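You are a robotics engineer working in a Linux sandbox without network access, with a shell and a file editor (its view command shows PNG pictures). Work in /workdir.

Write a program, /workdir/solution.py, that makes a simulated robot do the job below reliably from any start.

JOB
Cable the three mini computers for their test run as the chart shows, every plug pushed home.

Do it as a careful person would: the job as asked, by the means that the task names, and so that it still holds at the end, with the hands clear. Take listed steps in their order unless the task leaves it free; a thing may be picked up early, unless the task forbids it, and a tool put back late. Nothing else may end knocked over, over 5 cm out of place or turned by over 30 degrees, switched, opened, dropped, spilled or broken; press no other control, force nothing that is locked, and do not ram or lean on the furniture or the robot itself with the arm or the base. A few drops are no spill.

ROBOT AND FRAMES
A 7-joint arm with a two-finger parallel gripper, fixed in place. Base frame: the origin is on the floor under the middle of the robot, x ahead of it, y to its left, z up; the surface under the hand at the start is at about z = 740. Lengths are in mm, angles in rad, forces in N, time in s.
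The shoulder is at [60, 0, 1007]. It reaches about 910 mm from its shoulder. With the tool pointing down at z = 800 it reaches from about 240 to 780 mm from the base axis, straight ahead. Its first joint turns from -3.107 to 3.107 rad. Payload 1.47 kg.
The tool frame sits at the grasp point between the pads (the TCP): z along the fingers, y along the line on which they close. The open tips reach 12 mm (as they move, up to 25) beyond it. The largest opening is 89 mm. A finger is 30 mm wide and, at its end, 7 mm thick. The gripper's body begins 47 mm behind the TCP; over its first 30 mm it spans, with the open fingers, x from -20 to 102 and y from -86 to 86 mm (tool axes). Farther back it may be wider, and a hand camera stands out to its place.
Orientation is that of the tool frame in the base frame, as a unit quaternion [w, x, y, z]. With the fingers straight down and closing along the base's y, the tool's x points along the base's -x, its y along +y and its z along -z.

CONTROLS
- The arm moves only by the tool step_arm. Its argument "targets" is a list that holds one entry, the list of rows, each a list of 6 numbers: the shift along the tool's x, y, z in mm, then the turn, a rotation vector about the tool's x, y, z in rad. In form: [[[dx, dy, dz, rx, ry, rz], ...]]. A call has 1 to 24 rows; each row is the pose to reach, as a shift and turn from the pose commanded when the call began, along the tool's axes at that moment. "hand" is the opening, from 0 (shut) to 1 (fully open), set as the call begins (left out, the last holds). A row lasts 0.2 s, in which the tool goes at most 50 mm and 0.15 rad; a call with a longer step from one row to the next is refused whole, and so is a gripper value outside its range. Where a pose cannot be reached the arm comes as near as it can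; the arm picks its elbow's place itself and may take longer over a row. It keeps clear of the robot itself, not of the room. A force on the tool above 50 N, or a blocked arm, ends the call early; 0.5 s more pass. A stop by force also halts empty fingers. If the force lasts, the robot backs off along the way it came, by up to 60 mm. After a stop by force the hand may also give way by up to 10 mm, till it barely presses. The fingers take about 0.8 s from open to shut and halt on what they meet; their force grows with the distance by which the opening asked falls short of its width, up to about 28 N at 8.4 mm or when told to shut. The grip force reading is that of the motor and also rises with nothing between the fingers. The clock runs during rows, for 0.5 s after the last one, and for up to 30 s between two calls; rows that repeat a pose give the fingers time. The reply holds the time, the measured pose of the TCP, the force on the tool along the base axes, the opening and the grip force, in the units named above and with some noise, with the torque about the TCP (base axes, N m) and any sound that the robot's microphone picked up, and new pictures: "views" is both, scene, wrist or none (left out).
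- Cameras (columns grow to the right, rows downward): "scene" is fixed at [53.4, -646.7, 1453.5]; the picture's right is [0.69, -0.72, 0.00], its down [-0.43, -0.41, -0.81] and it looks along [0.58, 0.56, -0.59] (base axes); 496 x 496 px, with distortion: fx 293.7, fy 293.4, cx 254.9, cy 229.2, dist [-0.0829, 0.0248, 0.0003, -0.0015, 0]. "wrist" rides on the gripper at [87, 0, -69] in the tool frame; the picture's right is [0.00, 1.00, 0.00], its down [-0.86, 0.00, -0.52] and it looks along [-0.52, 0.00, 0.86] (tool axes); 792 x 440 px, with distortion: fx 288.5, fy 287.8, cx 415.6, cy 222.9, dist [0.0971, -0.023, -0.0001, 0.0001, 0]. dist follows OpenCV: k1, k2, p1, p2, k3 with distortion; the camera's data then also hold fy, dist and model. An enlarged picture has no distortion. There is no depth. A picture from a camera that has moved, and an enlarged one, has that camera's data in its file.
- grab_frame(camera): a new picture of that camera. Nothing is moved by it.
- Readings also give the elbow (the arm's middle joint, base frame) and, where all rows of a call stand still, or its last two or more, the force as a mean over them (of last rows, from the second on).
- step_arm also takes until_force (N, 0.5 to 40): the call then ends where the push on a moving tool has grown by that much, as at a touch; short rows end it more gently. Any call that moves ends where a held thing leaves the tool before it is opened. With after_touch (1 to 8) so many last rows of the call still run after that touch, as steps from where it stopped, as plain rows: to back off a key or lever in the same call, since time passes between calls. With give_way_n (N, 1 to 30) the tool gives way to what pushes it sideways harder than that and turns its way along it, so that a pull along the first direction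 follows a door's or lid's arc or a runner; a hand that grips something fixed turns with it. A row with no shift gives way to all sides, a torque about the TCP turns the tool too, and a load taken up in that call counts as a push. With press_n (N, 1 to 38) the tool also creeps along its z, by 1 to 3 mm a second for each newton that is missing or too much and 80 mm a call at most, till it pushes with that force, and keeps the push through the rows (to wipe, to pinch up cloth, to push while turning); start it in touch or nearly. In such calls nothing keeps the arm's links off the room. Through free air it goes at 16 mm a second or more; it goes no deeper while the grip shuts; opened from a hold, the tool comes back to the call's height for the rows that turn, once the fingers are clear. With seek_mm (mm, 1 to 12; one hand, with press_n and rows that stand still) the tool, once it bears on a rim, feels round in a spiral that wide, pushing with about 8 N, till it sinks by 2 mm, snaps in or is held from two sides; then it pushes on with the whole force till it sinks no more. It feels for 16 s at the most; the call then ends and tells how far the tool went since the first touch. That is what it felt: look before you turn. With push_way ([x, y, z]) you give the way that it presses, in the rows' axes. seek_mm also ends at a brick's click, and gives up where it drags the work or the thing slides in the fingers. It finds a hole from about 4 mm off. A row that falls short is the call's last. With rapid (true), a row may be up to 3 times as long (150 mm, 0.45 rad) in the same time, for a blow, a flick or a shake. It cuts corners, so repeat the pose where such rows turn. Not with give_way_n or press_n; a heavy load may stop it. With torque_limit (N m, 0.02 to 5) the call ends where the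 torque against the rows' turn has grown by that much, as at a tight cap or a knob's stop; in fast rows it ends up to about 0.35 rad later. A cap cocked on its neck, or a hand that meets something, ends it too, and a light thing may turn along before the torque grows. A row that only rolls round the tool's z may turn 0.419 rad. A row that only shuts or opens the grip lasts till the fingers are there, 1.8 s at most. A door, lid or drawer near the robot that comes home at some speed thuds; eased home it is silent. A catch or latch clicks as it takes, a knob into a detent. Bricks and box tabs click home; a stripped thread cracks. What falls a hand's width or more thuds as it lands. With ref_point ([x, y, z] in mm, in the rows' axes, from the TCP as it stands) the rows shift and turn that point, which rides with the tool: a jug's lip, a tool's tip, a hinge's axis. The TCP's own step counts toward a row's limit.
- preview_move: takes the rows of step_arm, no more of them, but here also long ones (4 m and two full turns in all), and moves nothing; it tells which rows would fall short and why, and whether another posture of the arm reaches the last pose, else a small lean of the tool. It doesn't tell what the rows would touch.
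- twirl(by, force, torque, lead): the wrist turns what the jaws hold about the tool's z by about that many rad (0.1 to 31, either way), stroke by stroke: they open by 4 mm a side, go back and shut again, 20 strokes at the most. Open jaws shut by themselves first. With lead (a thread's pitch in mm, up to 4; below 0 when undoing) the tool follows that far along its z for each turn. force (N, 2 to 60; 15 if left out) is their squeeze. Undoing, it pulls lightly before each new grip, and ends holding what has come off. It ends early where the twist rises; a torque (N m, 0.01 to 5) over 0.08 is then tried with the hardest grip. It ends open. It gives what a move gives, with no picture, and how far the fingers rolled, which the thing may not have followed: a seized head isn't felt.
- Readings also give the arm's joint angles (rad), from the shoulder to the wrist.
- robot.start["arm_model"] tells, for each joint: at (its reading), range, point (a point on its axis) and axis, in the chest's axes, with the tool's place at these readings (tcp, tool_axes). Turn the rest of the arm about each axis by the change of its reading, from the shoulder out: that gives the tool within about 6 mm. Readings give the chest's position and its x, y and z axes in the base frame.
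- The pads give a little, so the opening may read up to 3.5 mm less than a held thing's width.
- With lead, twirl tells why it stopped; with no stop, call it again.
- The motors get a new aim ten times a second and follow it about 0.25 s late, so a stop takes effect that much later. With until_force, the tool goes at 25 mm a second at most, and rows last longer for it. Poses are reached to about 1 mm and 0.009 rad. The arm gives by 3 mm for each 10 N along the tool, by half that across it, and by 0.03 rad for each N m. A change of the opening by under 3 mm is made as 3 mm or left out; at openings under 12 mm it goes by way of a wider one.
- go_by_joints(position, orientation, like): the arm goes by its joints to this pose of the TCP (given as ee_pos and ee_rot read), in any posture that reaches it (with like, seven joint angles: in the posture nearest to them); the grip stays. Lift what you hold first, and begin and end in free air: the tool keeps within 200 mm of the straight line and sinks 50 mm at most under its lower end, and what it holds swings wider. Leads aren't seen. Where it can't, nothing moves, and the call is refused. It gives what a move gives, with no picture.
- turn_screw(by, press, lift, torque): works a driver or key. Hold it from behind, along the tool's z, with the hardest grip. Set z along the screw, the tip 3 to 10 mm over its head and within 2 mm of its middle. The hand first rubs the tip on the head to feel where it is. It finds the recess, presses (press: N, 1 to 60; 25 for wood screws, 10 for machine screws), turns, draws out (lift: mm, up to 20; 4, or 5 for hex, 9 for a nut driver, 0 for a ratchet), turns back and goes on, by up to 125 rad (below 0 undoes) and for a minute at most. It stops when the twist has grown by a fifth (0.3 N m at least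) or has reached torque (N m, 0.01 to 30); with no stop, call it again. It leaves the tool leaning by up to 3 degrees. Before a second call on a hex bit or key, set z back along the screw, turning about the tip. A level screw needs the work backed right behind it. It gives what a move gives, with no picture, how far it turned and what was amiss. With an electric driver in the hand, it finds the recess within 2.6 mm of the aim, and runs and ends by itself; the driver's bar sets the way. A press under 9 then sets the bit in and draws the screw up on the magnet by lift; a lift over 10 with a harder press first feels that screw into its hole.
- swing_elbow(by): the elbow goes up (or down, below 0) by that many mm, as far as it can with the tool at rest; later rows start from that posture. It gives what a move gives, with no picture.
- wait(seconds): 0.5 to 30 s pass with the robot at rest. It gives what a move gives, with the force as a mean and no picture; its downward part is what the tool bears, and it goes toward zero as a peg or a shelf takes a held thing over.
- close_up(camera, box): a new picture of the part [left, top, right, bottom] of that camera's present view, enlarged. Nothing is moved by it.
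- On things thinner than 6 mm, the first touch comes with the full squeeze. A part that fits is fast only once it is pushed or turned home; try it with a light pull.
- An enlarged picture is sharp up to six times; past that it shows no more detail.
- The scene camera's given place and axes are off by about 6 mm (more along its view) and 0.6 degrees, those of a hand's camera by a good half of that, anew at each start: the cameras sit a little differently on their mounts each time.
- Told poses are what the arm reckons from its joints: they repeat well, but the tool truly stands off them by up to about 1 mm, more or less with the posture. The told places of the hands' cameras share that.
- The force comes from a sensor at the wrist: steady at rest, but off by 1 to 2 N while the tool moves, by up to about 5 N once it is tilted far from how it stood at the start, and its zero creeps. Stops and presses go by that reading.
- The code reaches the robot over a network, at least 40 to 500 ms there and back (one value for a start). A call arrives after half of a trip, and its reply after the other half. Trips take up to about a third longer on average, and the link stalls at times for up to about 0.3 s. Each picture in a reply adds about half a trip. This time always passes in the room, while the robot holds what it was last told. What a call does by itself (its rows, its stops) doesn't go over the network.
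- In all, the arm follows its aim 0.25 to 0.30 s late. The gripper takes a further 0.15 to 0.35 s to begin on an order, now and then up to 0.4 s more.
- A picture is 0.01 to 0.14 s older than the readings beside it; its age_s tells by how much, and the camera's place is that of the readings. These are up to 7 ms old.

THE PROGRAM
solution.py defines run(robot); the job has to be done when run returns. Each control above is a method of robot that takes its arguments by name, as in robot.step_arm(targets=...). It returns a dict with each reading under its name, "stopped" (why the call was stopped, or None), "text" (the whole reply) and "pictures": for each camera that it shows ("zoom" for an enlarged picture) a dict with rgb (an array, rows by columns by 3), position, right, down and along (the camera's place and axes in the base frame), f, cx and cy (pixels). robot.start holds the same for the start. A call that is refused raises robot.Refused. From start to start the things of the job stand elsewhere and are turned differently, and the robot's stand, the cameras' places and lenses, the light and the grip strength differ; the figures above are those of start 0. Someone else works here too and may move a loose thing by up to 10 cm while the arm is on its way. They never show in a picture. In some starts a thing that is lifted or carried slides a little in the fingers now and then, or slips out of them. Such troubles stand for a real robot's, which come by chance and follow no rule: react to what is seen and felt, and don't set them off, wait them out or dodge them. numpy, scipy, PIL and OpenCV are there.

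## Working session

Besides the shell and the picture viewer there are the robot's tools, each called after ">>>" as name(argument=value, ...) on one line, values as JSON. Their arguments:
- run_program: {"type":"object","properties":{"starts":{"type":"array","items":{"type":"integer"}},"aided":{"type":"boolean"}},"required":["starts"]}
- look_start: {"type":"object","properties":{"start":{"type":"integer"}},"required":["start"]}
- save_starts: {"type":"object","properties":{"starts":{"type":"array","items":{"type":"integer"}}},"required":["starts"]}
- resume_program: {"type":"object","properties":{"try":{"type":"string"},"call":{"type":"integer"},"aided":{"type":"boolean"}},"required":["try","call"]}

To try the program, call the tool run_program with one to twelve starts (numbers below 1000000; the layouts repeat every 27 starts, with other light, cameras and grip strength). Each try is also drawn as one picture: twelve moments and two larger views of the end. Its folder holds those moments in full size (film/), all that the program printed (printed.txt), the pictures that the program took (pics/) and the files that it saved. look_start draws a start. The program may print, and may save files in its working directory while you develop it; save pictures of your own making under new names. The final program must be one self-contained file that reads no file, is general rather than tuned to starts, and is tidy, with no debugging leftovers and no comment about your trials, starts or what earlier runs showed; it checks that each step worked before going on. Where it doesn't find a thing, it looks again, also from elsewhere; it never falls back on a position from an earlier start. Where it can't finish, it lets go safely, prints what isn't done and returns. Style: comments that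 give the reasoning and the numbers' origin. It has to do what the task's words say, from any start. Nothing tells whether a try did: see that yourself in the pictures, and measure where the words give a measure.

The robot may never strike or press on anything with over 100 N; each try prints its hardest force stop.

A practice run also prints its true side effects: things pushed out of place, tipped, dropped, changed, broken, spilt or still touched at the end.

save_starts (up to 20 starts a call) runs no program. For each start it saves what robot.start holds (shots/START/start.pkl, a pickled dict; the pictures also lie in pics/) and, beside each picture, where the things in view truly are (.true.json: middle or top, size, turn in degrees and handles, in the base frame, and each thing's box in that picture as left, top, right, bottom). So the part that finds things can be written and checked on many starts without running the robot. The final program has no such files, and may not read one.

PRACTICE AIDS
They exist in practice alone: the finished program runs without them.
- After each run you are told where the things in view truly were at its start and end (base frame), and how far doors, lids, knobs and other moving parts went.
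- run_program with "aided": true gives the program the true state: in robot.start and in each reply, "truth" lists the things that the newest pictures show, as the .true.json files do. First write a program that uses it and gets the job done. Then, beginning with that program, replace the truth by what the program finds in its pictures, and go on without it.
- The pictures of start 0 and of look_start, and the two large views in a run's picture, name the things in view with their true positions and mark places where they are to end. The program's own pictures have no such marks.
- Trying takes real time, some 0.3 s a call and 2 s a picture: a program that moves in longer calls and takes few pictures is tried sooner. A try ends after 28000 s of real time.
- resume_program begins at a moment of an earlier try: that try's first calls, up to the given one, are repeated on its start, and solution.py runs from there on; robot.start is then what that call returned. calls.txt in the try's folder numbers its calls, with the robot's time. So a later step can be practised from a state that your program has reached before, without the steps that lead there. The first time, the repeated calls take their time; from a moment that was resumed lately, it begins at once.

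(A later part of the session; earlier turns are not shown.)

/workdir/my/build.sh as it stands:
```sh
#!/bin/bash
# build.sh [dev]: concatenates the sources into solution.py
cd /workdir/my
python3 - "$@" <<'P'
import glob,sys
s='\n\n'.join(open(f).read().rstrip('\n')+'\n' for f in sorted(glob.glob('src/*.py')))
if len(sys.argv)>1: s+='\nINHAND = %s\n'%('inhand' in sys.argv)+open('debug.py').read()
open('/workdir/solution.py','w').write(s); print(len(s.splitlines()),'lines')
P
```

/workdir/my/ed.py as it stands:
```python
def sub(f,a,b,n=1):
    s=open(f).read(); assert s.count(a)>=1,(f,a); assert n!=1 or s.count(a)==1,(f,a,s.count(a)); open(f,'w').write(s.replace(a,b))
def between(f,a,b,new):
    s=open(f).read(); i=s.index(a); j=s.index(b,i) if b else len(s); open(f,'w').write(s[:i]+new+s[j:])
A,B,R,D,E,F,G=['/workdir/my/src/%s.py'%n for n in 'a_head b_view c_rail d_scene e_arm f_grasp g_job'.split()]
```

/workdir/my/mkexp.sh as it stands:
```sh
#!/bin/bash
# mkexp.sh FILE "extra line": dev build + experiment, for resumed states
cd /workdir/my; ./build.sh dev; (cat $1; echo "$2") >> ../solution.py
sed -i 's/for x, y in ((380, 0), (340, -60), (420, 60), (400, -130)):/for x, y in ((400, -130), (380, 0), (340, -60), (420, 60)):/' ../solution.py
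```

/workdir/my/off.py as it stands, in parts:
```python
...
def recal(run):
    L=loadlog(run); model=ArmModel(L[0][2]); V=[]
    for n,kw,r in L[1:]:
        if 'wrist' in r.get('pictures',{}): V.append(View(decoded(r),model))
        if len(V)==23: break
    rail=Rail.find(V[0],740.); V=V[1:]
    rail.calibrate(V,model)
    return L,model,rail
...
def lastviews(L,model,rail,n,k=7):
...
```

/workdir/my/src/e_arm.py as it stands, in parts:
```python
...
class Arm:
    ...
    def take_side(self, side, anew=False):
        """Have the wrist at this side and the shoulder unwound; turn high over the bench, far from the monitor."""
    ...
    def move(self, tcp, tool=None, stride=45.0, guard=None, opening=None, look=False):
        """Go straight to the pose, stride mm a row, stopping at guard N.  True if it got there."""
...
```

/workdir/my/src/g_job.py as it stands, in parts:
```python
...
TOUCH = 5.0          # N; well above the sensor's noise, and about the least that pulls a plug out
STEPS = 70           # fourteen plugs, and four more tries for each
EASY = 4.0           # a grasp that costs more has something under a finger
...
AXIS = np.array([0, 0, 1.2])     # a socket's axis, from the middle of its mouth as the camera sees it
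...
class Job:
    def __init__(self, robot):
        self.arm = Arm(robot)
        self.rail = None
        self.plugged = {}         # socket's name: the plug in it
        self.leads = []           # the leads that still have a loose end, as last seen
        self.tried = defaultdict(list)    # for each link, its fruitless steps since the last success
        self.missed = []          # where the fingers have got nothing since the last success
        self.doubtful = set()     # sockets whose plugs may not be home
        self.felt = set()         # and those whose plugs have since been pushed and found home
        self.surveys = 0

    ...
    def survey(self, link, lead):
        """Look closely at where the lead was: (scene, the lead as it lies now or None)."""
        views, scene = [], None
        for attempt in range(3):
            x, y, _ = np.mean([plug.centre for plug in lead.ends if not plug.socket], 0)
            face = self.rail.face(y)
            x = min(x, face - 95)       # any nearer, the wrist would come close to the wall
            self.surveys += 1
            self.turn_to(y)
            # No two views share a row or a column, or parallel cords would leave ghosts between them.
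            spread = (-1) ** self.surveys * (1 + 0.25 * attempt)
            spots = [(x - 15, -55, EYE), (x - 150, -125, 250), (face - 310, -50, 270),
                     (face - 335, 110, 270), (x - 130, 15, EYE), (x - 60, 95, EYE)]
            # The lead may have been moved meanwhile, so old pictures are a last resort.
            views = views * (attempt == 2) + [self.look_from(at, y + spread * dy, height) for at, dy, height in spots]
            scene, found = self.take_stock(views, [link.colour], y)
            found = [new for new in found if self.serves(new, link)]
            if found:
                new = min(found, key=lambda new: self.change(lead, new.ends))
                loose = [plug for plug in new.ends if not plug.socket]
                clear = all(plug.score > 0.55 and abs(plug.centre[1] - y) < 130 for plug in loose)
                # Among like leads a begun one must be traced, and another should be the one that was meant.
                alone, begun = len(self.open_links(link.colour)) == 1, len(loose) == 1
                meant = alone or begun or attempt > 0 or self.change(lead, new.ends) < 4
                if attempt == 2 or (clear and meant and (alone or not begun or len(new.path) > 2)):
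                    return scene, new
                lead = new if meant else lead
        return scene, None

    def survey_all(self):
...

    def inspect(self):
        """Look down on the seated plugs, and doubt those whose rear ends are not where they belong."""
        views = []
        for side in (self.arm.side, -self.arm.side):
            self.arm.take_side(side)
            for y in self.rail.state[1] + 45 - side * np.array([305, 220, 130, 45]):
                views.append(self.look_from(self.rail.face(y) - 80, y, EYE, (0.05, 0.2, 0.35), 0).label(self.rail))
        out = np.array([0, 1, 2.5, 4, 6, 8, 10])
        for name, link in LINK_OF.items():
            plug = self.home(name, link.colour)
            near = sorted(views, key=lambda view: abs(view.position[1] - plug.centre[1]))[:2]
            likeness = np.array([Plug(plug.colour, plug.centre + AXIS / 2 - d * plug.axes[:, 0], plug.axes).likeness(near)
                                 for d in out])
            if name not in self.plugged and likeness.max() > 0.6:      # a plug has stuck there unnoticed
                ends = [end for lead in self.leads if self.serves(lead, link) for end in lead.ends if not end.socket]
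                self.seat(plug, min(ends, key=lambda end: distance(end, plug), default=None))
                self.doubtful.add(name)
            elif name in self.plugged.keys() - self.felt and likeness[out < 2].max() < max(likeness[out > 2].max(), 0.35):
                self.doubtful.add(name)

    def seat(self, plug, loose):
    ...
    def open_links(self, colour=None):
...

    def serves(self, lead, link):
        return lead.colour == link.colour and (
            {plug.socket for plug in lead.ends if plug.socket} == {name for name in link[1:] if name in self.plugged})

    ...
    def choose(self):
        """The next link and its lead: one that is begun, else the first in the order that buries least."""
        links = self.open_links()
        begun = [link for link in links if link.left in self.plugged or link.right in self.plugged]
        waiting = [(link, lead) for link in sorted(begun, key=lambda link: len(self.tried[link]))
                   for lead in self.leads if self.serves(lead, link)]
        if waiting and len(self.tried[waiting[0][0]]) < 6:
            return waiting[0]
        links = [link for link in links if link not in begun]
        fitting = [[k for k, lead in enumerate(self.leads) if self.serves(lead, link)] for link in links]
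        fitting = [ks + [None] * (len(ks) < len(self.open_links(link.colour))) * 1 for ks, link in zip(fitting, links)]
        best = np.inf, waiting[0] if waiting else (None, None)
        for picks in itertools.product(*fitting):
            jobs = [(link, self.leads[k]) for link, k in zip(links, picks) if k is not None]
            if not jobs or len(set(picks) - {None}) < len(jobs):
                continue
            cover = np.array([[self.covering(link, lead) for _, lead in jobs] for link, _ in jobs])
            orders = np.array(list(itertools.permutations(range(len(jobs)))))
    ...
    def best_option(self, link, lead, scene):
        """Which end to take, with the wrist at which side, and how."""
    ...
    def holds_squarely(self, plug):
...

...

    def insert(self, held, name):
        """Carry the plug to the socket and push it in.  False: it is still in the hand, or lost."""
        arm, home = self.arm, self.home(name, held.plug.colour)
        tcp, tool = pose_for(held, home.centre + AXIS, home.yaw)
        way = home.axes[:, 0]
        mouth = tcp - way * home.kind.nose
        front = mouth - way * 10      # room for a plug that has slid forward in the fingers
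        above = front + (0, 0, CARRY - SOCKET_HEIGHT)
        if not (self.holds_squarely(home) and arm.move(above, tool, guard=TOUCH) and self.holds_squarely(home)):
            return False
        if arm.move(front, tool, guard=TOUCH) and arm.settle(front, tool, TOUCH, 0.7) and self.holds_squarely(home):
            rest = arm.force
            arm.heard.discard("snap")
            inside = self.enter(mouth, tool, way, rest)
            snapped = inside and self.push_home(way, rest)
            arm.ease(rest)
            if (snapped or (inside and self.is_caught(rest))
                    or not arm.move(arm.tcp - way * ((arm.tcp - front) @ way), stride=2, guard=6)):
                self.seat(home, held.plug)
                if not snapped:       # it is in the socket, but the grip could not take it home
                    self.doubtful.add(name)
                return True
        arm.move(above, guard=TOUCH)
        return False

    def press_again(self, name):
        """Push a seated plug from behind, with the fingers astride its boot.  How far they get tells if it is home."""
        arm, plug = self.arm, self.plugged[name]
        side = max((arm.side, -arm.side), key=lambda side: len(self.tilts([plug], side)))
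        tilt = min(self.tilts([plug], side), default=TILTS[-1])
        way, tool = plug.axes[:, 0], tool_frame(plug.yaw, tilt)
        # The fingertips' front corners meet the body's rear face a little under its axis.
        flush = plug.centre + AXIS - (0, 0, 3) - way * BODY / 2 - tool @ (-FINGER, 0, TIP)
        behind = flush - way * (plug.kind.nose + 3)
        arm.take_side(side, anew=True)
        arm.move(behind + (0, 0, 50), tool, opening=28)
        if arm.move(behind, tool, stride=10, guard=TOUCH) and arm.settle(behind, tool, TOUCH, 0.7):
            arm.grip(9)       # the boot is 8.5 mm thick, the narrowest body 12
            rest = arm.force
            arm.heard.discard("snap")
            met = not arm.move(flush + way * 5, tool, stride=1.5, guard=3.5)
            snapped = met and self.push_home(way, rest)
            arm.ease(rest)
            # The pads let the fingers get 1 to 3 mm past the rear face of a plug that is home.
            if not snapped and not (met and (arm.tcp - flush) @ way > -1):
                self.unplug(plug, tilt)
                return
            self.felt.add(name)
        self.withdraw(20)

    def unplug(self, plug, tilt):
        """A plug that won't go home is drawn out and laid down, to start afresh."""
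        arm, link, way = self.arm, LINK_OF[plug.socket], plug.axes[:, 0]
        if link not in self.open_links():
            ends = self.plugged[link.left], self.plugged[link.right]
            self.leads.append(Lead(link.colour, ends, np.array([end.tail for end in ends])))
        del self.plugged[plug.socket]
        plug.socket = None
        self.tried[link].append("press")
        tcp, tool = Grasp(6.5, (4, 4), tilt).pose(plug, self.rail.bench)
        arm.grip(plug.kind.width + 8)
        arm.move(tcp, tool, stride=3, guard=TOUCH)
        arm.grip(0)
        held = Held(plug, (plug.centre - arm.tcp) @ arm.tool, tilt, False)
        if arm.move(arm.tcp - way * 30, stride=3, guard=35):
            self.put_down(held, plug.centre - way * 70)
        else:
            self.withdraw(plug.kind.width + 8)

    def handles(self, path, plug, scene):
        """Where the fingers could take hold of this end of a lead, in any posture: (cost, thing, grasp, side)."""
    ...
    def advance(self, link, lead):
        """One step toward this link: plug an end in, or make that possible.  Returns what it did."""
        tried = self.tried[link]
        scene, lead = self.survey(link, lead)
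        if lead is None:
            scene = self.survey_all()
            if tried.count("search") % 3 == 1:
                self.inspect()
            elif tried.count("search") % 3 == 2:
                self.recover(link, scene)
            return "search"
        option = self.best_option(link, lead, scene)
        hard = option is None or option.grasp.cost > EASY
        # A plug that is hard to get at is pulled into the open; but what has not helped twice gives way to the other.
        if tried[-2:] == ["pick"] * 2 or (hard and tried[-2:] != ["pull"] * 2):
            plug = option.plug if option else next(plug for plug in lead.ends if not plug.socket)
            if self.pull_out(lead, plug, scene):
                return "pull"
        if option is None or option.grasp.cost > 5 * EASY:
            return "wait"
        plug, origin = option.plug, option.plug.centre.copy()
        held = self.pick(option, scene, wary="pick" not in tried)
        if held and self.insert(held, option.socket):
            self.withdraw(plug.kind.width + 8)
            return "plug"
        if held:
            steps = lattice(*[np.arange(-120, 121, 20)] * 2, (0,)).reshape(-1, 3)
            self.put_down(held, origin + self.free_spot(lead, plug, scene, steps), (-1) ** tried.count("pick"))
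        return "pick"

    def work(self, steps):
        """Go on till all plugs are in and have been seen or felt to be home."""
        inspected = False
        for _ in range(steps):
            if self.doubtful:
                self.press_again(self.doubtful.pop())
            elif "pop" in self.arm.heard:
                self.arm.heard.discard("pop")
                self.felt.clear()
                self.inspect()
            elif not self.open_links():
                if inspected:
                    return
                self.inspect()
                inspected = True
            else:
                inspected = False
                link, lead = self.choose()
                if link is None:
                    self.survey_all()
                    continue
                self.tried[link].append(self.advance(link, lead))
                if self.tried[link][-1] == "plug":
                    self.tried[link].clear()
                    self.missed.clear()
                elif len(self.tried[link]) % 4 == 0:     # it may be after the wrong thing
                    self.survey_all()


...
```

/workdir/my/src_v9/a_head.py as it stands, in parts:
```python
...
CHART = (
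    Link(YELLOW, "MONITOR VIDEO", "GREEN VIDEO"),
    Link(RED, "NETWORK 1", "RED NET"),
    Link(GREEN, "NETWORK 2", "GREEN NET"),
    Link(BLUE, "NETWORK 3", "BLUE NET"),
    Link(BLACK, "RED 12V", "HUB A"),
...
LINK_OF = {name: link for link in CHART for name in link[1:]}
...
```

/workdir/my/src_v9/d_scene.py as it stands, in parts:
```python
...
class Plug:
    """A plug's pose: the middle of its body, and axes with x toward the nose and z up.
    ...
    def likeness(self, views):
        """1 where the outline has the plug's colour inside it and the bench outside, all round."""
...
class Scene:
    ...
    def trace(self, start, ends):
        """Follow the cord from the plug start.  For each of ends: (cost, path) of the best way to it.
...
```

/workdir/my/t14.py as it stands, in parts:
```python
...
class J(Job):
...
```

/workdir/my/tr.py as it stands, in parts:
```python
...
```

>>> resume_program(try="024_start139", call=161)

```text
start 139: the program ran to its end; ended at 650 s after 124 calls; force stops 0; side effects: none; picture: runs/026_start139/film.png
truly, at the start (base frame, mm): yellow video lead middle [402.0, 275.0, 743.0]; yellow video plug middle [522.0, 321.0, 746.0], turned -78.0 degrees; yellow video plug middle [531.0, 280.0, 746.0], turned -78.0 degrees; red network lead middle [320.0, 94.0, 743.0]; red network plug middle [418.0, 165.0, 746.0], turned -64.0 degrees; red network plug middle [436.0, 127.0, 746.0], turned -64.0 degrees; green network lead middle [407.0, -5.0, 748.0]; green network plug middle [503.0, 68.0, 747.0], turned -62.0 degrees; green network plug middle [523.0, 30.0, 746.0], turned -62.0 degrees; blue network lead middle [404.0, -37.0, 746.0]; blue network plug middle [525.0, -26.0, 747.0], turned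 -94.0 degrees; blue network plug middle [519.0, -54.0, 747.0], turned -87.0 degrees; black power lead middle [394.0, -61.0, 746.0]; black power plug middle [503.0, -110.0, 746.0], turned -124.0 degrees; black power plug middle [478.0, -145.0, 746.0], turned -125.0 degrees; black power lead middle [462.0, -283.0, 743.0]
truly, at the end (base frame, mm): yellow video lead middle [402.0, 275.0, 743.0]; yellow video plug middle [522.0, 321.0, 746.0], turned -78.0 degrees; yellow video plug middle [531.0, 280.0, 746.0], turned -78.0 degrees; red network lead middle [504.0, 185.0, 764.0]; red network plug middle [617.0, 248.0, 788.0], turned -89.0 degrees; red network plug middle [617.0, 121.0, 788.0], turned -91.0 degrees; green network lead middle [527.0, 85.0, 779.0]; green network plug middle [617.0, 212.0, 788.0], turned -89.0 degrees; green network plug middle [617.0, -5.0, 788.0], turned -92.0 degrees; blue network lead middle [463.0, 86.0, 780.0]; blue network plug middle [595.0, -22.0, 787.0], turned -131.0 degrees; blue network plug middle [433.0, 196.0, 758.0], turned -144.0 degrees; black power lead middle [391.0, 41.0, 771.0]; black power plug middle [476.0, 54.0, 764.0], turned -176.0 degrees; black power plug middle [325.0, -122.0, 748.0], turned -102.0 degrees; black power lead middle [462.0, -283.0, 743.0]
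Not done: MONITOR VIDEO to GREEN VIDEO
Not done: NETWORK 3 to BLUE NET
Not done: RED 12V to HUB A
Not done: GREEN 12V to HUB B
Not done: BLUE 12V to HUB C
calls 124 clock 650.4 put_down@62 survey_all@77 put_down@104 survey_all@122
```

```bash
cd /workdir/my; python3 tr.py 026_start139 47 62 all | cut -c1-130 | grep "^#" | grep -v grab; python3 tr.py 026_start139 90 104 all | cut -c1-130 | grep "^#"| grep -v grab; ls ../runs/026_start139/pics | grep scene.png | tr '\n' ' '; python3 - <<'P'
import cv2,glob,numpy as np
fs=sorted(glob.glob('/workdir/runs/026_start139/pics/*scene.png'))
ims=[cv2.resize(cv2.imread(f)[130:330,130:370],None,fx=2,fy=2,interpolation=cv2.INTER_CUBIC) for f in fs[-8:]]
while len(ims)%4: ims.append(ims[0]*0)
cv2.imwrite('w.png',np.vstack([np.hstack(ims[k:k+4]) for k in range(0,len(ims),4)]))
P
```

```text
#48 471s {u: 8} [386.9, -186.5, 846.7] F [2.0, 2.7, -0.6] op 12.0 j -0.367 -2.053
#49 474s {u: 8} [359.3, -226.3, 846.2] F [1.8, 2.1, -0.5] op 12.0 j -0.421 -2.173
#51 476s {u: 8} [332.3, -264.2, 846.1] F [1.9, 2.1, -0.4] op 12.0 j -0.471 -2.295
#52 479s {u: 8} [304.3, -302.2, 846.7] F [2.4, 3.4, -0.5] op 12.0 j -0.518 -2.429
#54 481s {u: 8} [277.7, -340.8, 846.3] F [3.0, 4.0, -0.5] op 12.0 j -0.56 -2.569
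#55 484s {u: 8} [261.8, -362.9, 844.8] F [4.9, 6.4, -0.8] op 12.0 j -0.585 -2.67  @ 2: FORCE
#57 485s {u: 5.0} [262.2, -362.9, 845.5] F [4.6, 6.2, -0.8] op 12.0 j -0.583 -2.639
#58 488s {u: 4} [262.3, -363.2, 784.3] F [4.5, 6.0, 0.1] op 12.0 j -0.602 -2.747
#59 491s {u: 4} [263.3, -363.9, 770.0] F [4.4, 6.4, 0.5] op 12.0 j -0.62 -2.782
#60 493s {hand: (0.25)} [263.7, -362.0, 769.9] F [0.4, -0.4, 0.2] op 22.0 j -0.623 -2.787
#61 496s {u: 5.0} [255.8, -365.8, 845.3] F [0.2, -0.3, 0.2] op 22.0 j -0.595 -2.639
#62 498s {hand: 1.0} [254.5, -368.0, 875.7] F [0.3, -0.3, 0.4] op 88.8 j -0.599 -2.609
#90 573s {u: 8} [545.2, -35.3, 845.7] F [0.4, -0.7, -0.1] op 14.8 j 0.517 3.063
#91 576s {u: 8} [503.0, 16.0, 845.4] F [0.5, -0.5, -0.1] op 14.8 j 1.379 3.056
#93 580s {u: 8} [461.1, 69.6, 845.5] F [0.5, -0.4, 0.0] op 14.8 j 1.901 3.049
#94 583s {u: 8} [418.8, 121.3, 845.3] F [0.6, -0.7, -0.3] op 14.8 j 2.133 3.005
#96 588s {u: 8} [376.4, 173.4, 845.6] F [1.3, -1.4, -0.3] op 14.8 j 2.08 2.827
#97 591s {u: 8} [346.6, 210.0, 845.8] F [4.1, -3.8, -0.9] op 14.8 j 2.114 2.944 REACH @ 2: FORCE
#99 592s {u: 5.0} [346.9, 211.0, 845.4] F [4.3, -3.5, -0.9] op 14.8 j 2.112 2.953
#100 593s {u: 4} [347.2, 210.4, 834.9] F [3.8, -2.7, -0.3] op 14.8 j 2.133 2.964 REACH
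#101 594s {u: 4} [347.0, 210.8, 832.9] F [3.5, -3.0, -0.1] op 14.8 j 2.138 2.967 REACH
#102 596s {hand: (0.28)} [347.0, 211.1, 832.8] F [0.3, -0.4, 0.1] op 24.8 j 2.138 2.967
#103 597s {u: 5.0} [339.9, 211.6, 844.0] F [0.3, -0.1, -0.1] op 24.8 j 2.142 2.962
#104 599s {hand: 1.0} [339.7, 212.2, 875.1] F [0.2, -0.5, 0.1] op 88.4 j 2.11 2.929
248_scene.png 251_scene.png 254_scene.png 257_scene.png 296_scene.png 299_scene.png 302_scene.png 
```

View /workdir/my/w.png

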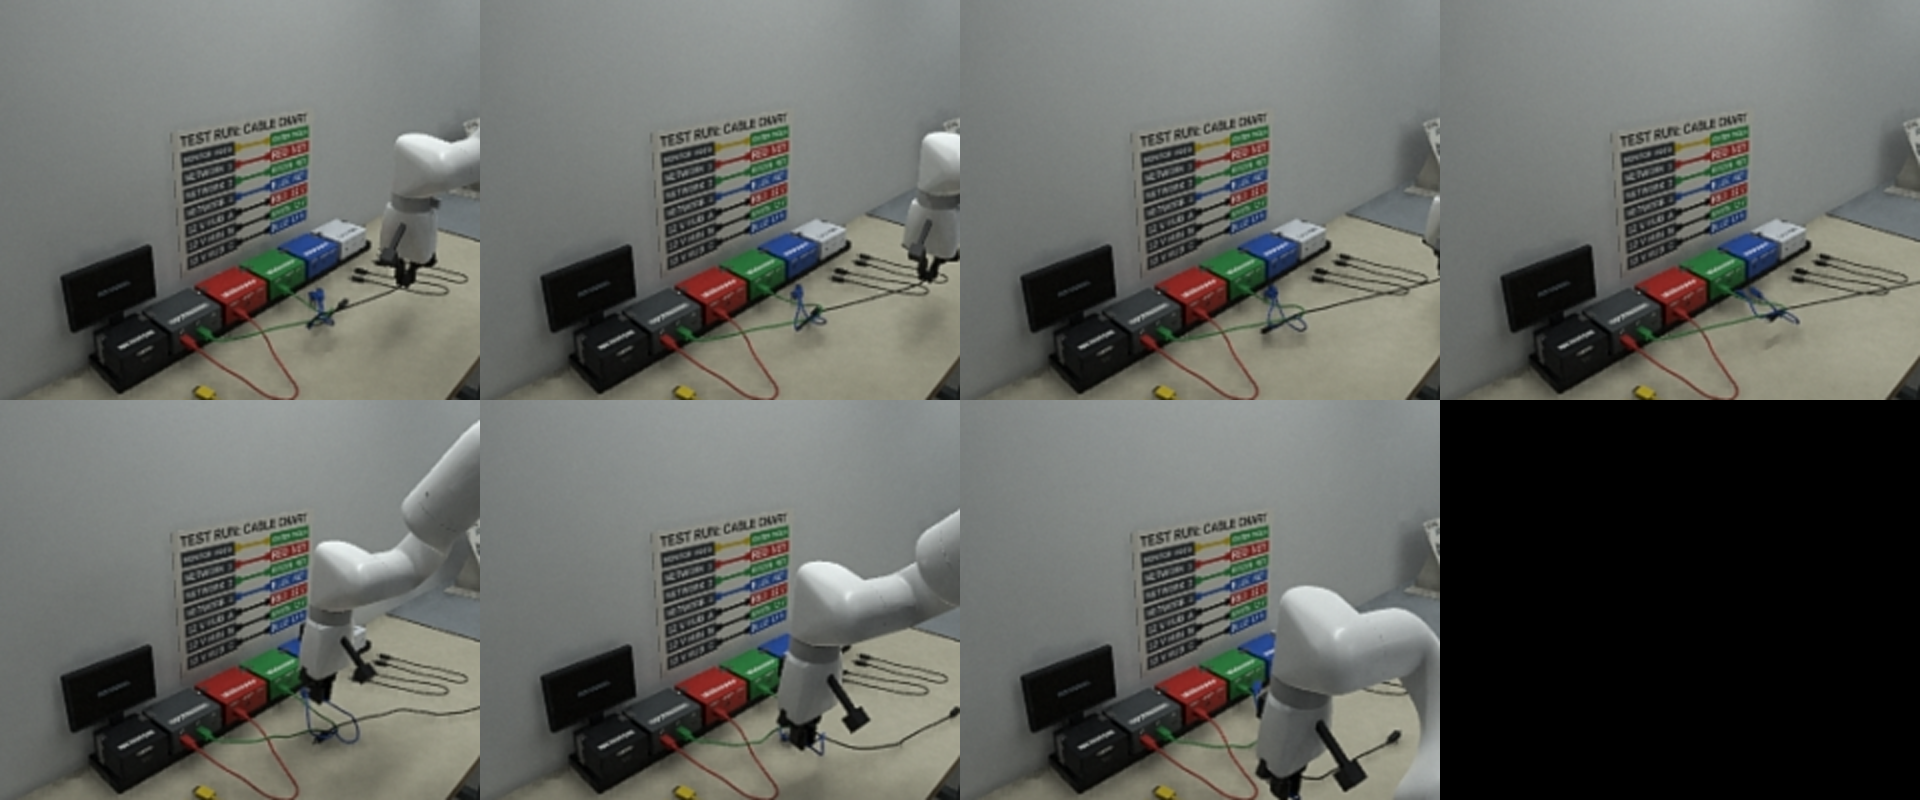

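```bash
cd /workdir/my
python3 tr.py 024_start65 720 748 all | cut -c1-150 | grep -v "^choose\|^take_stock\|^free\|^pull"; python3 tr.py 024_start112 262 301 | cut -c1-130 | grep -v "^choose\|^take_stock\|^free\|^pull" | tail -32
```

```text
#720 1648s {hand: 1.0} [689.7, -87.9, 904.0] F [0.0, 0.0, 0.3] op 88.8 j 0.023 2.857
inspect() -> None
doubtful {HUB C, RED 12V, HUB B}
#721 1649s {} [689.6, -87.9, 904.0] F [0.1, 0.0, 0.3] op 88.8 j 0.023 2.857
#722 1651s {hand: 1.0} [380.1, -88.4, 1000.5] F [0.1, 0.1, 0.0] op 88.8 j 0.009 2.925
#723 1652s go_b {} [380.1, -79.6, 1000.2] F [0.1, 0.0, 0.3] op 88.8 j -0.15 2.93
#724 1655s {hand: 0.31} [619.9, -389.2, 857.3] F [0.0, 0.2, 0.0] op 27.6 j -0.466 2.351
#725 1657s {u: 5.0} [622.2, -388.7, 808.9] F [0.0, 0.2, 0.5] op 27.6 j -0.469 2.323
#726 1658s {u: 5.0} [622.7, -387.4, 809.1] F [-0.1, 0.0, 0.5] op 27.6 j -0.468 2.327
#727 1659s {u: 5.0} [621.8, -388.6, 808.3] F [0.3, 0.3, 0.5] op 27.6 j -0.468 2.332
#728 1660s {u: 5.0} [622.0, -387.2, 808.1] F [0.2, 0.0, 0.4] op 27.6 j -0.468 2.323
#729 1661s {hand: 0.1} [621.9, -386.7, 807.9] F [-0.7, 1.9, 0.5] op 9.6 j -0.468 2.323
#730 1662s {u: 3.5} [622.1, -387.0, 807.7] F [-0.9, 1.5, 0.5] op 9.6 j -0.466 2.325  @ 3: FORCE
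#731 1664s {} [623.0, -386.8, 808.1] F [-8.0, 1.5, 0.4] op 9.6 j -0.463 2.339
#732 1665s {} [623.5, -386.9, 808.6] F [-17.2, 2.7, 1.5] op 9.3 j -0.459 2.353
#733 1667s {} [623.9, -386.6, 809.2] F [-22.6, 0.2, -0.6] op 9.6 j -0.452 2.37
#734 1668s {} [624.2, -386.4, 809.4] F [-29.4, 0.3, -0.8] op 9.6 j -0.449 2.384
#735 1670s {} [624.6, -386.2, 809.4] F [-39.6, 2.0, 1.3] op 9.6 j -0.445 2.398
push_home([1. 0. 0.], [-0.7  1.9  0.5]) -> False
#736 1673s {} [622.7, -387.9, 808.3] F [-6.3, 3.8, 1.3] op 9.3 j -0.464 2.327
#737 1674s {} [622.4, -388.0, 808.0] F [-3.6, 3.7, 1.6] op 9.3 j -0.466 2.321
#738 1675s {} [622.6, -388.0, 808.1] F [-0.9, 2.6, 0.6] op 9.3 j -0.466 2.32
#739 1676s {hand: 0.22} [622.5, -388.6, 808.0] F [0.2, 0.0, 0.5] op 20.4 j -0.468 2.318
#740 1680s {u: 5.0} [656.0, -387.7, 807.1] F [0.0, 0.1, 0.2] op 20.4 j -0.463 2.372
#741 1681s {hand: 0.0} [656.1, -386.4, 807.0] F [-0.8, 2.7, 0.9] op 12.0 j -0.463 2.37
#742 1684s {u: 35} [626.5, -387.6, 807.1] F [0.2, 0.1, 0.1] op 12.0 j -0.461 2.321   heard: pop
#743 1686s {u: 5.0} [585.9, -386.5, 827.7] F [0.5, 0.0, 0.4] op 12.0 j -0.454 2.279
#744 1688s {u: 4} [586.0, -387.0, 782.2] F [0.2, 0.0, 0.1] op 12.0 j -0.468 2.248
#745 1691s {u: 4} [586.0, -386.8, 768.0] F [0.2, 0.0, 0.1] op 12.0 j -0.469 2.239
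#746 1692s {hand: (0.25)} [586.1, -386.8, 768.1] F [0.2, 0.0, 0.3] op 21.9 j -0.469 2.239
#747 1696s {u: 5.0} [580.4, -386.1, 845.9] F [0.0, 0.1, 0.2] op 21.9 j -0.443 2.272
#748 1697s {hand: 1.0} [580.3, -385.9, 875.8] F [0.1, 0.2, 0.3] op 88.8 j -0.435 2.29
put_down([-6.7 -1.2 20.4], 0.16, False), [ 596.1 -387.1  787.5]) -> None
unplug(<black [ 595.8 -387.5  746.5] y0 p0 r0 s0.90 >, 0.16) -> None
press_again(HUB C) -> None
#272 592s {} [603.4, 175.4, 815.5] F [-35.9, -1.3, 0.9] op 14.8 j 0.19 -2.77
#273 593s {} [603.7, 175.4, 815.4] F [-0.5, -1.7, -0.6] op 14.8 j 0.187 -2.77  @ 3: the arm was blocked; the commanded pose is 
push_home([1. 0. 0.], [ 0.4 -2.6  0. ]) -> False
#274 595s {} [603.6, 175.8, 815.3] F [0.0, -8.4, 0.4] op 14.8 j 0.192 -2.756   
#275 596s {} [603.6, 175.7, 815.3] F [-2.1, -4.5, 1.8] op 14.8 j 0.188 -2.759   
#276 598s {} [603.6, 175.5, 815.3] F [0.4, -3.0, -0.3] op 14.8 j 0.187 -2.765   
is_caught([ 0.4 -2.6  0. ]) -> True
insert([-6.9 -0.  25.7], 0.07, False), NETWORK 3) -> True
#277 599s {hand: 0.26} [602.8, 176.2, 815.1] F [0.5, -0.9, 0.1] op 23.2 j 0.182 -2.772   
#278 601s {u: 5.0} [596.8, 176.1, 845.2] F [0.3, 0.0, 0.1] op 22.7 j 0.175 -2.773   
#280 604s {} [596.3, 176.9, 899.9] F [0.2, 0.0, 0.2] op 88.8 j 0.168 -2.779   
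#282 608s go_b {} [380.6, 80.0, 999.9] F [0.2, 0.1, 0.0] op 88.8 j 0.148 -2.932   
#283 611s {hand: 0.31} [568.2, 175.8, 860.2] F [0.3, -0.1, 0.0] op 28.0 j 0.201 -2.733   
#284 613s {u: 5.0} [569.0, 175.9, 810.4] F [0.1, -0.2, 2.6] op 28.0 j 0.204 -2.707   
#285 614s {u: 5.0} [569.2, 176.0, 809.8] F [0.1, -0.1, 3.1] op 28.0 j 0.204 -2.705   
#286 615s {u: 5.0} [569.2, 175.7, 809.6] F [0.8, 0.3, 3.6] op 28.0 j 0.201 -2.707   
#287 616s {u: 5.0} [569.2, 175.8, 809.6] F [1.0, 0.3, 3.5] op 28.0 j 0.201 -2.707   
#288 617s {hand: 0.1} [568.1, 172.4, 807.1] F [0.1, -2.6, 1.3] op 8.7 j 0.201 -2.705   
#289 619s {u: 3.5} [573.0, 174.4, 808.3] F [1.0, -1.9, 1.0] op 8.4 j 0.201 -2.704  @ 5: FORCE 
#290 620s {} [576.2, 174.8, 810.4] F [-2.0, -1.9, 1.3] op 8.4 j 0.199 -2.709   
#291 622s {} [578.3, 175.0, 812.4] F [-7.2, -2.0, 2.4] op 8.4 j 0.197 -2.714   
#292 624s {} [579.2, 175.1, 814.5] F [-14.3, -2.5, 3.1] op 8.4 j 0.194 -2.719   
#293 625s {} [580.0, 175.3, 816.7] F [-22.1, -2.1, 4.3] op 8.4 j 0.19 -2.724   
#294 627s {} [580.6, 175.3, 817.9] F [-28.4, -1.3, 0.8] op 8.4 j 0.185 -2.737   
#295 628s {} [581.0, 175.4, 818.9] F [-34.9, -1.6, 1.0] op 8.4 j 0.183 -2.742   
#296 629s {} [581.3, 175.5, 819.4] F [-36.9, -2.2, 3.5] op 8.4 j 0.183 -2.742   
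push_home([1. 0. 0.], [ 0.1 -2.6  1.3]) -> False
#297 633s {} [586.4, 178.2, 820.2] F [0.1, 0.1, -0.1] op 8.1 j 0.192 -2.71   
#298 634s {} [585.7, 180.6, 819.1] F [0.4, 0.1, 0.1] op 8.1 j 0.195 -2.705   
#299 635s {hand: 0.22} [585.7, 180.5, 819.2] F [0.4, -0.1, 0.0] op 19.9 j 0.195 -2.705   
#300 637s {u: 5.0} [579.4, 180.9, 845.0] F [0.1, -0.1, -0.1] op 19.9 j 0.188 -2.71   
press_again(NETWORK 3) -> None
```

```bash
cd /workdir/my; cat off.py | head -50; echo ----; head -30 t15.py
```

```text
# offline harness: execute the src files into one namespace
import glob,pickle,os,sys,time
_src=''.join(open(f).read() for f in sorted(glob.glob('/workdir/my/src/*.py')))
exec(compile(_src,'src','exec'))
np.set_printoptions(suppress=True,precision=2,linewidth=200)
S7=(10,18,23,12,3,20,25,4,22,8,13,24)
PAL=np.array([(90,90,90),(235,235,235),(0,200,230),(40,40,220),(40,170,40),(220,90,30),(0,0,0)],np.uint8)
def load7(st):
    s,log=pickle.load(open(f'/workdir/runs/007_start{st}/log.pkl','rb'))
    mount=ArmModel(s); V=[View(r,mount) for t,r in log if t in('over','cal')]
    rail=Rail.find(V[0],740.); g=rail.state[:2].copy(); ok=rail.calibrate(V,mount); assert ok
    views=[View(r,mount).label(rail) for t,r in log if t=='survey']
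    T=[]
    for t,r in log:
        for q in r['truth']:
            if 'plug' in q['name'] and not any(np.linalg.norm(np.array(q['centre'])-o['centre'])<5 for o in T): T.append(q)
    return rail,mount,views,T,g
def topview(sc,k=2):
    c=sc.cells; occ=c>BENCH; top=c.shape[2]-1-occ[...,::-1].argmax(-1)
    lab=np.where(occ.any(-1),np.take_along_axis(c,top[...,None],-1)[...,0],np.where(sc.well_seen,1,0))
    im=PAL[lab].astype(float); h=np.where(occ.any(-1),top,0)[...,None]/30.
    im=(im*(1-h)+h*np.array([255,0,255])).astype(np.uint8)
    im=cv2.resize(im[::-1,::-1],None,fx=k,fy=k,interpolation=cv2.INTER_NEAREST)
    def px(p):
        p=np.asarray(p,float); i=(p[...,:2]-sc.origin[:2])/sc.CELL[:2]
        return np.stack([(c.shape[1]-0.5-i[...,1])*k,(c.shape[0]-0.5-i[...,0])*k],-1).round().astype(np.int32)
    return im,px
def drawplug(im,px,p,col=(255,0,255),txt=None):
    h=p.half; c=np.array([(1,1),(1,-1),(-1,-1),(-1,1)])*h[:2]@p.axes[:,:2].T+p.centre
    cv2.polylines(im,[px(c)],True,col,1); cv2.line(im,tuple(map(int,px(p.centre))),tuple(map(int,px(p.centre+24*p.axes[:,0]))),col,1)
    cv2.putText(im,txt or '%.2f'%p.score,tuple(map(int,px(p.centre+32*p.axes[:,0])+[-12,0])),0,0.4,col,1)
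def truthplug(q):
    col={'yel':YELLOW,'red':RED,'gre':GREEN,'blu':BLUE,'bla':BLACK}[q['name'][:3]]
    a=np.radians(q['yaw']+90); c=np.array(q['centre'])+heading(a)*(12-KIND[col].nose)/2
    return col,c,a
def crop(v,p,half=45,k=3):
    u=v.project(p.centre if hasattr(p,'centre') else np.array(p,float)); M=np.array([[k,0,k*(half-u[0])],[0,k,k*(half-u[1])]],float); n=2*half*k
    a=cv2.warpAffine(v.rgb[...,::-1],M,(n,n),flags=cv2.INTER_NEAREST); b=cv2.warpAffine(PAL[v.labels],M,(n,n),flags=cv2.INTER_NEAREST)
    if hasattr(p,'centre'):
        for q in v.project(p.outline(v.position)[0])@M[:,:2].T+M[:,2]:
            for im in(a,b): cv2.circle(im,tuple(map(int,q.round())),1,(255,0,255),-1)
    return np.vstack([a,b])
def nearviews(views,c,n=6):
    c=np.array(c,float)
    return sorted((v for v in views if v.sample(v.labels,c[None,None],0)),key=lambda v:np.linalg.norm(v.position-c))[:n]
def loadlog(run):
    f=open(glob.glob('/workdir/runs/'+run+'*')[0]+'/log.pkl','rb'); L=[]
    while True:
        try: L.append(pickle.load(f))
        except Exception: return L
----
# t15.py RUN call colour : options of pull_out offline
from t14 import *
run,n,col=sys.argv[1],int(sys.argv[2]),int(sys.argv[3])
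L,model,rail=recal(run); j=J(rail); j.arm=Arm.__new__(Arm); j.arm.model=model; j.arm.side=-1
import re
cnt=0
for l in open(glob.glob('/workdir/runs/'+run+'*')[0]+'/trace.txt'):
    m=re.match(r'\s+#(\d+)',l)
    if m: cnt=int(m[1])
    m=re.match(r'insert\(.*, ([A-Z 0-9]+)\) -> True',l)
    if m and cnt<n: j.plugged[m[1]]=j.home(m[1],LINK_OF[m[1]].colour)
V=lastviews(L,model,rail,n,6); y=np.mean([v.position[1] for v in V])
sc,found=j.take_stock(V,[col],y); im,px=topview(sc,3)
for lead in found:
  for plug in lead.ends:
    if plug.socket: continue
    drawplug(im,px,plug)
    g=plan_grasp(plug,sc,j.fixed(),BACKS,GAPS,TILTS[::2],False); print('plug',plug.centre,round(g.cost,1))
    path=lead.path[::1 if plug is lead.ends[0] else -1]
    if len(path)<3: c,path=sc.trace(plug,[None])[0]; print('open trace',c,len(path))
    cv2.polylines(im,[px(path)],False,(255,255,0),1)
    path=ndimage.uniform_filter1d(path,3,axis=0,mode='nearest'); t=time.time()
    for k in range(3,min(len(path)-3,40),3):
        along=path[k-3]-path[k+3]; cord=Plug(col,path[k],frame(np.arctan2(along[1],along[0]))); cord.half=np.array([FINGER,CORD_RADIUS,CORD_RADIUS])
        g=plan_grasp(cord,sc,j.fixed(),(0,),CORD_GAPS,TILTS[::3],False); print('  ',k,path[k].round(),round(g.cost,1),g.gaps,g.tilt,g.shallow,g.entry.round())
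    print(time.time()-t)
cv2.imwrite('w.png',im[:600])
```

```bash
cd /workdir/my; head -24 t14.py; cat > t16.py <<'P'
# likeness profiles at the first inspection of each run
from t14 import *
import re
from multiprocessing import Pool
def one(run):
    L,model,rail=recal(run); j=J(rail); cnt=0; seated=set(); n=None
    for l in open(glob.glob('/workdir/runs/'+run+'*')[0]+'/trace.txt'):
        m=re.match(r'\s+#(\d+)',l)
        if m: cnt=int(m[1])
        m=re.match(r'insert\(.*, ([A-Z 0-9]+)\) -> True',l)
        if m: seated.add(m[1])
        if l.startswith('inspect'): n=cnt; break
    if n is None: return []
    V=lastviews(L,model,rail,n,8); out=np.array([0,1,2.5,4,6,8,10]); R=[]
    for name,link in LINK_OF.items():
        plug=j.home(name,link.colour); near=sorted(V,key=lambda v:abs(v.position[1]-plug.centre[1]))[:2]
        R.append((run,name,name in seated,np.array([Plug(plug.colour,plug.centre+AXIS/2-d*plug.axes[:,0],plug.axes).likeness(near) for d in out])))
    return R
runs=[os.path.basename(d) for r in ('022','023','024') for d in sorted(glob.glob('/workdir/runs/%s_*'%r))]
R=sum(Pool(4).map(one,runs),[])
print(len(R))
for run,name,s,k in R:
    home,outk=k[:2].max(),k[2:].max()
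    if not s or home<max(outk,0.35) or (run=='024_start112' and name=='NETWORK 3'): print(run,name,s,k)
P
python3 t16.py
```

```text
from off import *
class J(Job):
    def __init__(s,rail):
        s.rail=rail; s.plugged={}; s.leads=[]; s.postponed=set(); s.tried=defaultdict(list)
def first(run):
    fn='cache_%s.pkl'%run
    L=loadlog(run); model=ArmModel(L[0][2]); V=[]
    for n,kw,r in L[1:]:
        if 'wrist' in r.get('pictures',{}): V.append(View(decoded(r),model))
        if len(V)==23: break
    rail=Rail.find(V[0],740.); V=V[1:]; rail.calibrate(V,model)
    j=J(rail); sc,_=j.take_stock(V[5:11]+V[16:22],COLOURS); return j,sc
if __name__=='__main__':
  rows=[]
  for run in sys.argv[1:]:
    j,sc=first(run); tiles=[]
    for a,b in itertools.combinations(j.leads,2):
        fine=lambda p: np.concatenate([np.linspace(u,v,5,endpoint=False) for u,v in zip(p[:-1],p[1:])])
        A,B=fine(a.path),fine(b.path); d,i=cKDTree(B[:,:2]).query(A[:,:2])
        ks=[k for k in range(len(d)) if d[k]<1.0 and d[k]==d[max(k-10,0):k+10].min()]
        for k in ks:
            p=np.r_[(A[k,:2]+B[i[k],:2])/2,j.rail.bench+6]
            lab=[int(v.sample(v.labels,p[None,None],0)[0,0]) for v in sc.views]
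            print(run,a.colour,b.colour,p.round(),'z',A[k,2].round(),B[i[k],2].round(),'votes',lab.count(a.colour),lab.count(b.colour))
280
022_start52 GREEN VIDEO True [ 0.04 -0.2  -0.34 -0.53 -0.73 -0.65 -0.68]
023_start59 RED 12V True [-0.11 -0.14 -0.34 -0.3  -0.35 -0.45 -0.46]
023_start59 HUB A True [-0.14 -0.12 -0.12 -0.16 -0.11 -0.21 -0.12]
023_start62 HUB A True [ 0.34 -0.01  0.19  0.03 -0.03 -0.18 -0.27]
023_start62 HUB B True [-0.05 -0.14 -0.24 -0.24 -0.34 -0.34 -0.43]
023_start64 HUB C True [-0.38 -0.4  -0.55 -0.48 -0.41 -0.55 -0.56]
024_start112 NETWORK 3 True [-0.35 -0.54 -0.57 -0.73 -0.82 -0.8  -0.84]
024_start112 GREEN 12V False [-1.3  -1.31 -1.32 -1.4  -1.33 -1.35 -1.36]
024_start112 HUB B False [-1.32 -1.33 -1.34 -1.37 -1.35 -1.36 -1.37]
024_start112 HUB C True [-0.24 -0.15 -0.38 -0.2  -0.36 -0.27 -0.43]
024_start65 RED 12V True [ 0.03 -0.22 -0.32 -0.33 -0.39 -0.45 -0.55]
024_start65 HUB B True [-0.57 -0.53 -0.52 -0.51 -0.41 -0.41 -0.25]
024_start65 BLUE 12V False [-1.31 -1.31 -1.32 -1.37 -1.34 -1.35 -1.36]
024_start65 HUB C True [ 0.59  0.61  0.62  0.48  0.33  0.01 -0.33]
024_start66 RED 12V True [-0.11 -0.22 -0.3  -0.21 -0.28 -0.44 -0.51]
024_start68 MONITOR VIDEO True [-0.3  -0.36 -0.57 -0.73 -0.72 -0.81 -0.85]
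024_start89 MONITOR VIDEO True [ 0.06  0.18 -0.42 -0.51 -0.57 -0.61 -0.63]
024_start89 HUB A True [-0.07 -0.09 -0.13 -0.1  -0.17 -0.17 -0.23]
```

```bash
cd /workdir/my; python3 - <<'P'
exec(open('ed.py').read())
sub(G,"        self.felt = set()         # and those whose plugs have since been pushed and found home\n",
      "        self.sure = set()         # and those whose plugs have been heard or felt to be home\n        self.stirred = False      # a tangled lead has been moved, and its neighbours with it\n")
sub(G,"""            elif name in self.plugged.keys() - self.felt and likeness[out < 2].max() < max(likeness[out > 2].max(), 0.35):
                self.doubtful.add(name)
""","""            elif name in self.plugged:
                # Cords may hide a plug, so one that was sure has to look like an empty socket, which scores -1.3.
                if likeness[out < 2].max() < (-0.9 if name in self.sure else max(likeness[out > 2].max(), 0.35)):
                    self.doubtful.add(name)
""")
sub(G,"""                if not snapped:       # it is in the socket, but the grip could not take it home
                    self.doubtful.add(name)
""","""                (self.sure if snapped else self.doubtful).add(name)
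""")
sub(G,"""            # The pads let the fingers get 1 to 3 mm past the rear face of a plug that is home.
            if not snapped and not (met and (arm.tcp - flush) @ way > -1):
                self.unplug(plug, tilt)
                return
            self.felt.add(name)
""","""            # The pads let the fingers get 1 to 3 mm past the rear face of a plug that is home; or they slip off it.
            past, *aside = (arm.tcp - flush) @ plug.axes
            if not snapped and not (met and past > -1 and np.hypot(*aside) < 6):
                self.unplug(plug, tilt)
                return
            self.sure.add(name)
""")
sub(G,"                self.felt.clear()\n","                self.sure.clear()\n")
sub(G,"""        del self.plugged[plug.socket]
""","""        del self.plugged[plug.socket]
        self.sure.discard(plug.socket)
""")
sub(G,"""    def insert(self, held, name):""",'''    def carry(self, tcp, tool):
        """Take a held plug there, at this height.  Its cord may have to slide through a tangle."""
        arm = self.arm
        rest, beyond = arm.force, tcp + (0, np.copysign(25, tcp[1] - arm.tcp[1]), 0)     # to win some slack
        if arm.move(tcp, tool, guard=TOUCH):
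            return True
        arm.move(beyond, tool, guard=max(TUG - np.linalg.norm(arm.force - rest), 1))
        return (arm.tcp - tcp) @ (beyond - tcp) > 0 and arm.move(tcp, tool, guard=TOUCH)

    def insert(self, held, name):''')
sub(G,"arm.move(above, tool, guard=TOUCH) and self.holds_squarely(home)):","self.carry(above, tool) and self.holds_squarely(home)):")
sub(G,"STEPS = 70 ","TUG = 11.0           # N; twice what it takes to slide a cord through a tangle\nSTEPS = 70 ")
sub(G,"""        option = self.best_option(link, lead, scene)
""","""        others = [other.path for other in self.leads if other is not lead]
        self.stirred |= len(lead.path) < 3 or any(cKDTree(path).query(lead.path)[0].min() < 10 for path in others)
        option = self.best_option(link, lead, scene)
""")
sub(G,"""            else:
                inspected = False
                link, lead = self.choose()
""","""            elif self.stirred and not self.begun_links():
                self.survey_all()
            else:
                inspected = False
                link, lead = self.choose()
""")
sub(G,"""        self.surveys += 1
        views = []
        for side in (self.arm.side, -self.arm.side):
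            self.arm.take_side(side)
            views += self.look_along""","""        self.surveys += 1
        self.stirred = False
        views = []
        for side in (self.arm.side, -self.arm.side):
            self.arm.take_side(side)
            views += self.look_along""")
sub(G,"""    def serves(self, lead, link):""","""    def begun_links(self):
        return [link for link in CHART if (link.left in self.plugged) != (link.right in self.plugged)]

    def serves(self, lead, link):""")
sub(G,"""        links = self.open_links()
        begun = [link for link in links if link.left in self.plugged or link.right in self.plugged]
""","""        begun = self.begun_links()
""")
sub(G,"        links = [link for link in links if link not in begun]\n","        links = [link for link in self.open_links() if link not in begun]\n")
P
grep -n "felt" src/*.py; grep -n "def work" -A34 src/g_job.py; grep -h "past\|flush" /dev/null; python3 - <<'P'
# lateral deviation of the fingers in earlier presses
import glob,re,numpy as np
for d in sorted(glob.glob('/workdir/runs/02[234]_*')):
    L=open(d+'/trace.txt').read().splitlines(); start=None
    for i,l in enumerate(L):
        if "'hand': 0.1}" in l: start=L[i-1]
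        if l.startswith('press_again') and start:
            g=lambda s: np.array(eval(re.search(r'\} (\[[^\]]*\])',s).group(1)))
            k=max(j for j in range(i) if "'hand': 0.22" in L[j])
            print(d[-8:],l[12:24].split(')')[0],(g(L[k-1])-g(start)).round(1),end=' | ')
P
```

```text
src/g_job.py:37:        self.sure = set()         # and those whose plugs have been heard or felt to be home
src/g_job.py:640:        """Go on till all plugs are in and have been seen or felt to be home."""
639:    def work(self, steps):
640-        """Go on till all plugs are in and have been seen or felt to be home."""
641-        inspected = False
642-        for _ in range(steps):
643-            if self.doubtful:
644-                self.press_again(self.doubtful.pop())
645-            elif "pop" in self.arm.heard:
646-                self.arm.heard.discard("pop")
647-                self.sure.clear()
648-                self.inspect()
649-            elif not self.open_links():
650-                if inspected:
651-                    return
652-                self.inspect()
653-                inspected = True
654-            elif self.stirred and not self.begun_links():
655-                self.survey_all()
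656-            else:
657-                inspected = False
658-                link, lead = self.choose()
659-                if link is None:
660-                    self.survey_all()
661-                    continue
662-                self.tried[link].append(self.advance(link, lead))
663-                if self.tried[link][-1] == "plug":
664-                    self.tried[link].clear()
665-                    self.missed.clear()
666-                elif len(self.tried[link]) % 4 == 0:     # it may be after the wrong thing
667-                    self.survey_all()
668-
669-
670-def run(robot):
671-    job = Job(robot)
672-    try:
673-        if job.prepare():
_start52 NETWORK 2 [15.6 -0.3  0.8] | _start52 HUB B [10.3 -0.4 -1.5] | _start52 GREEN VIDEO [10.8 -0.5  0.9] | _start59 HUB A [10.7 -0.3  0.4] | _start59 RED 12V [11.5 -0.1  1.9] | _start62 GREEN VIDEO [10.9 -0.8 -1.2] | _start62 HUB B [10.8 -0.8  3.6] | _start62 HUB A [10.5 -0.7  0.5] | _start64 HUB C [10.6 -1.7  0. ] | start112 NETWORK 2 [15.9  0.6 -1.1] | start112 NETWORK 3 [16.5  4.8  9.5] | start112 HUB C [12.2  0.2  4.7] | Traceback (most recent call last):
  File "<stdin>", line 10, in <module>
  File "<stdin>", line 8, in <lambda>
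AttributeError: 'NoneType' object has no attribute 'group'
```

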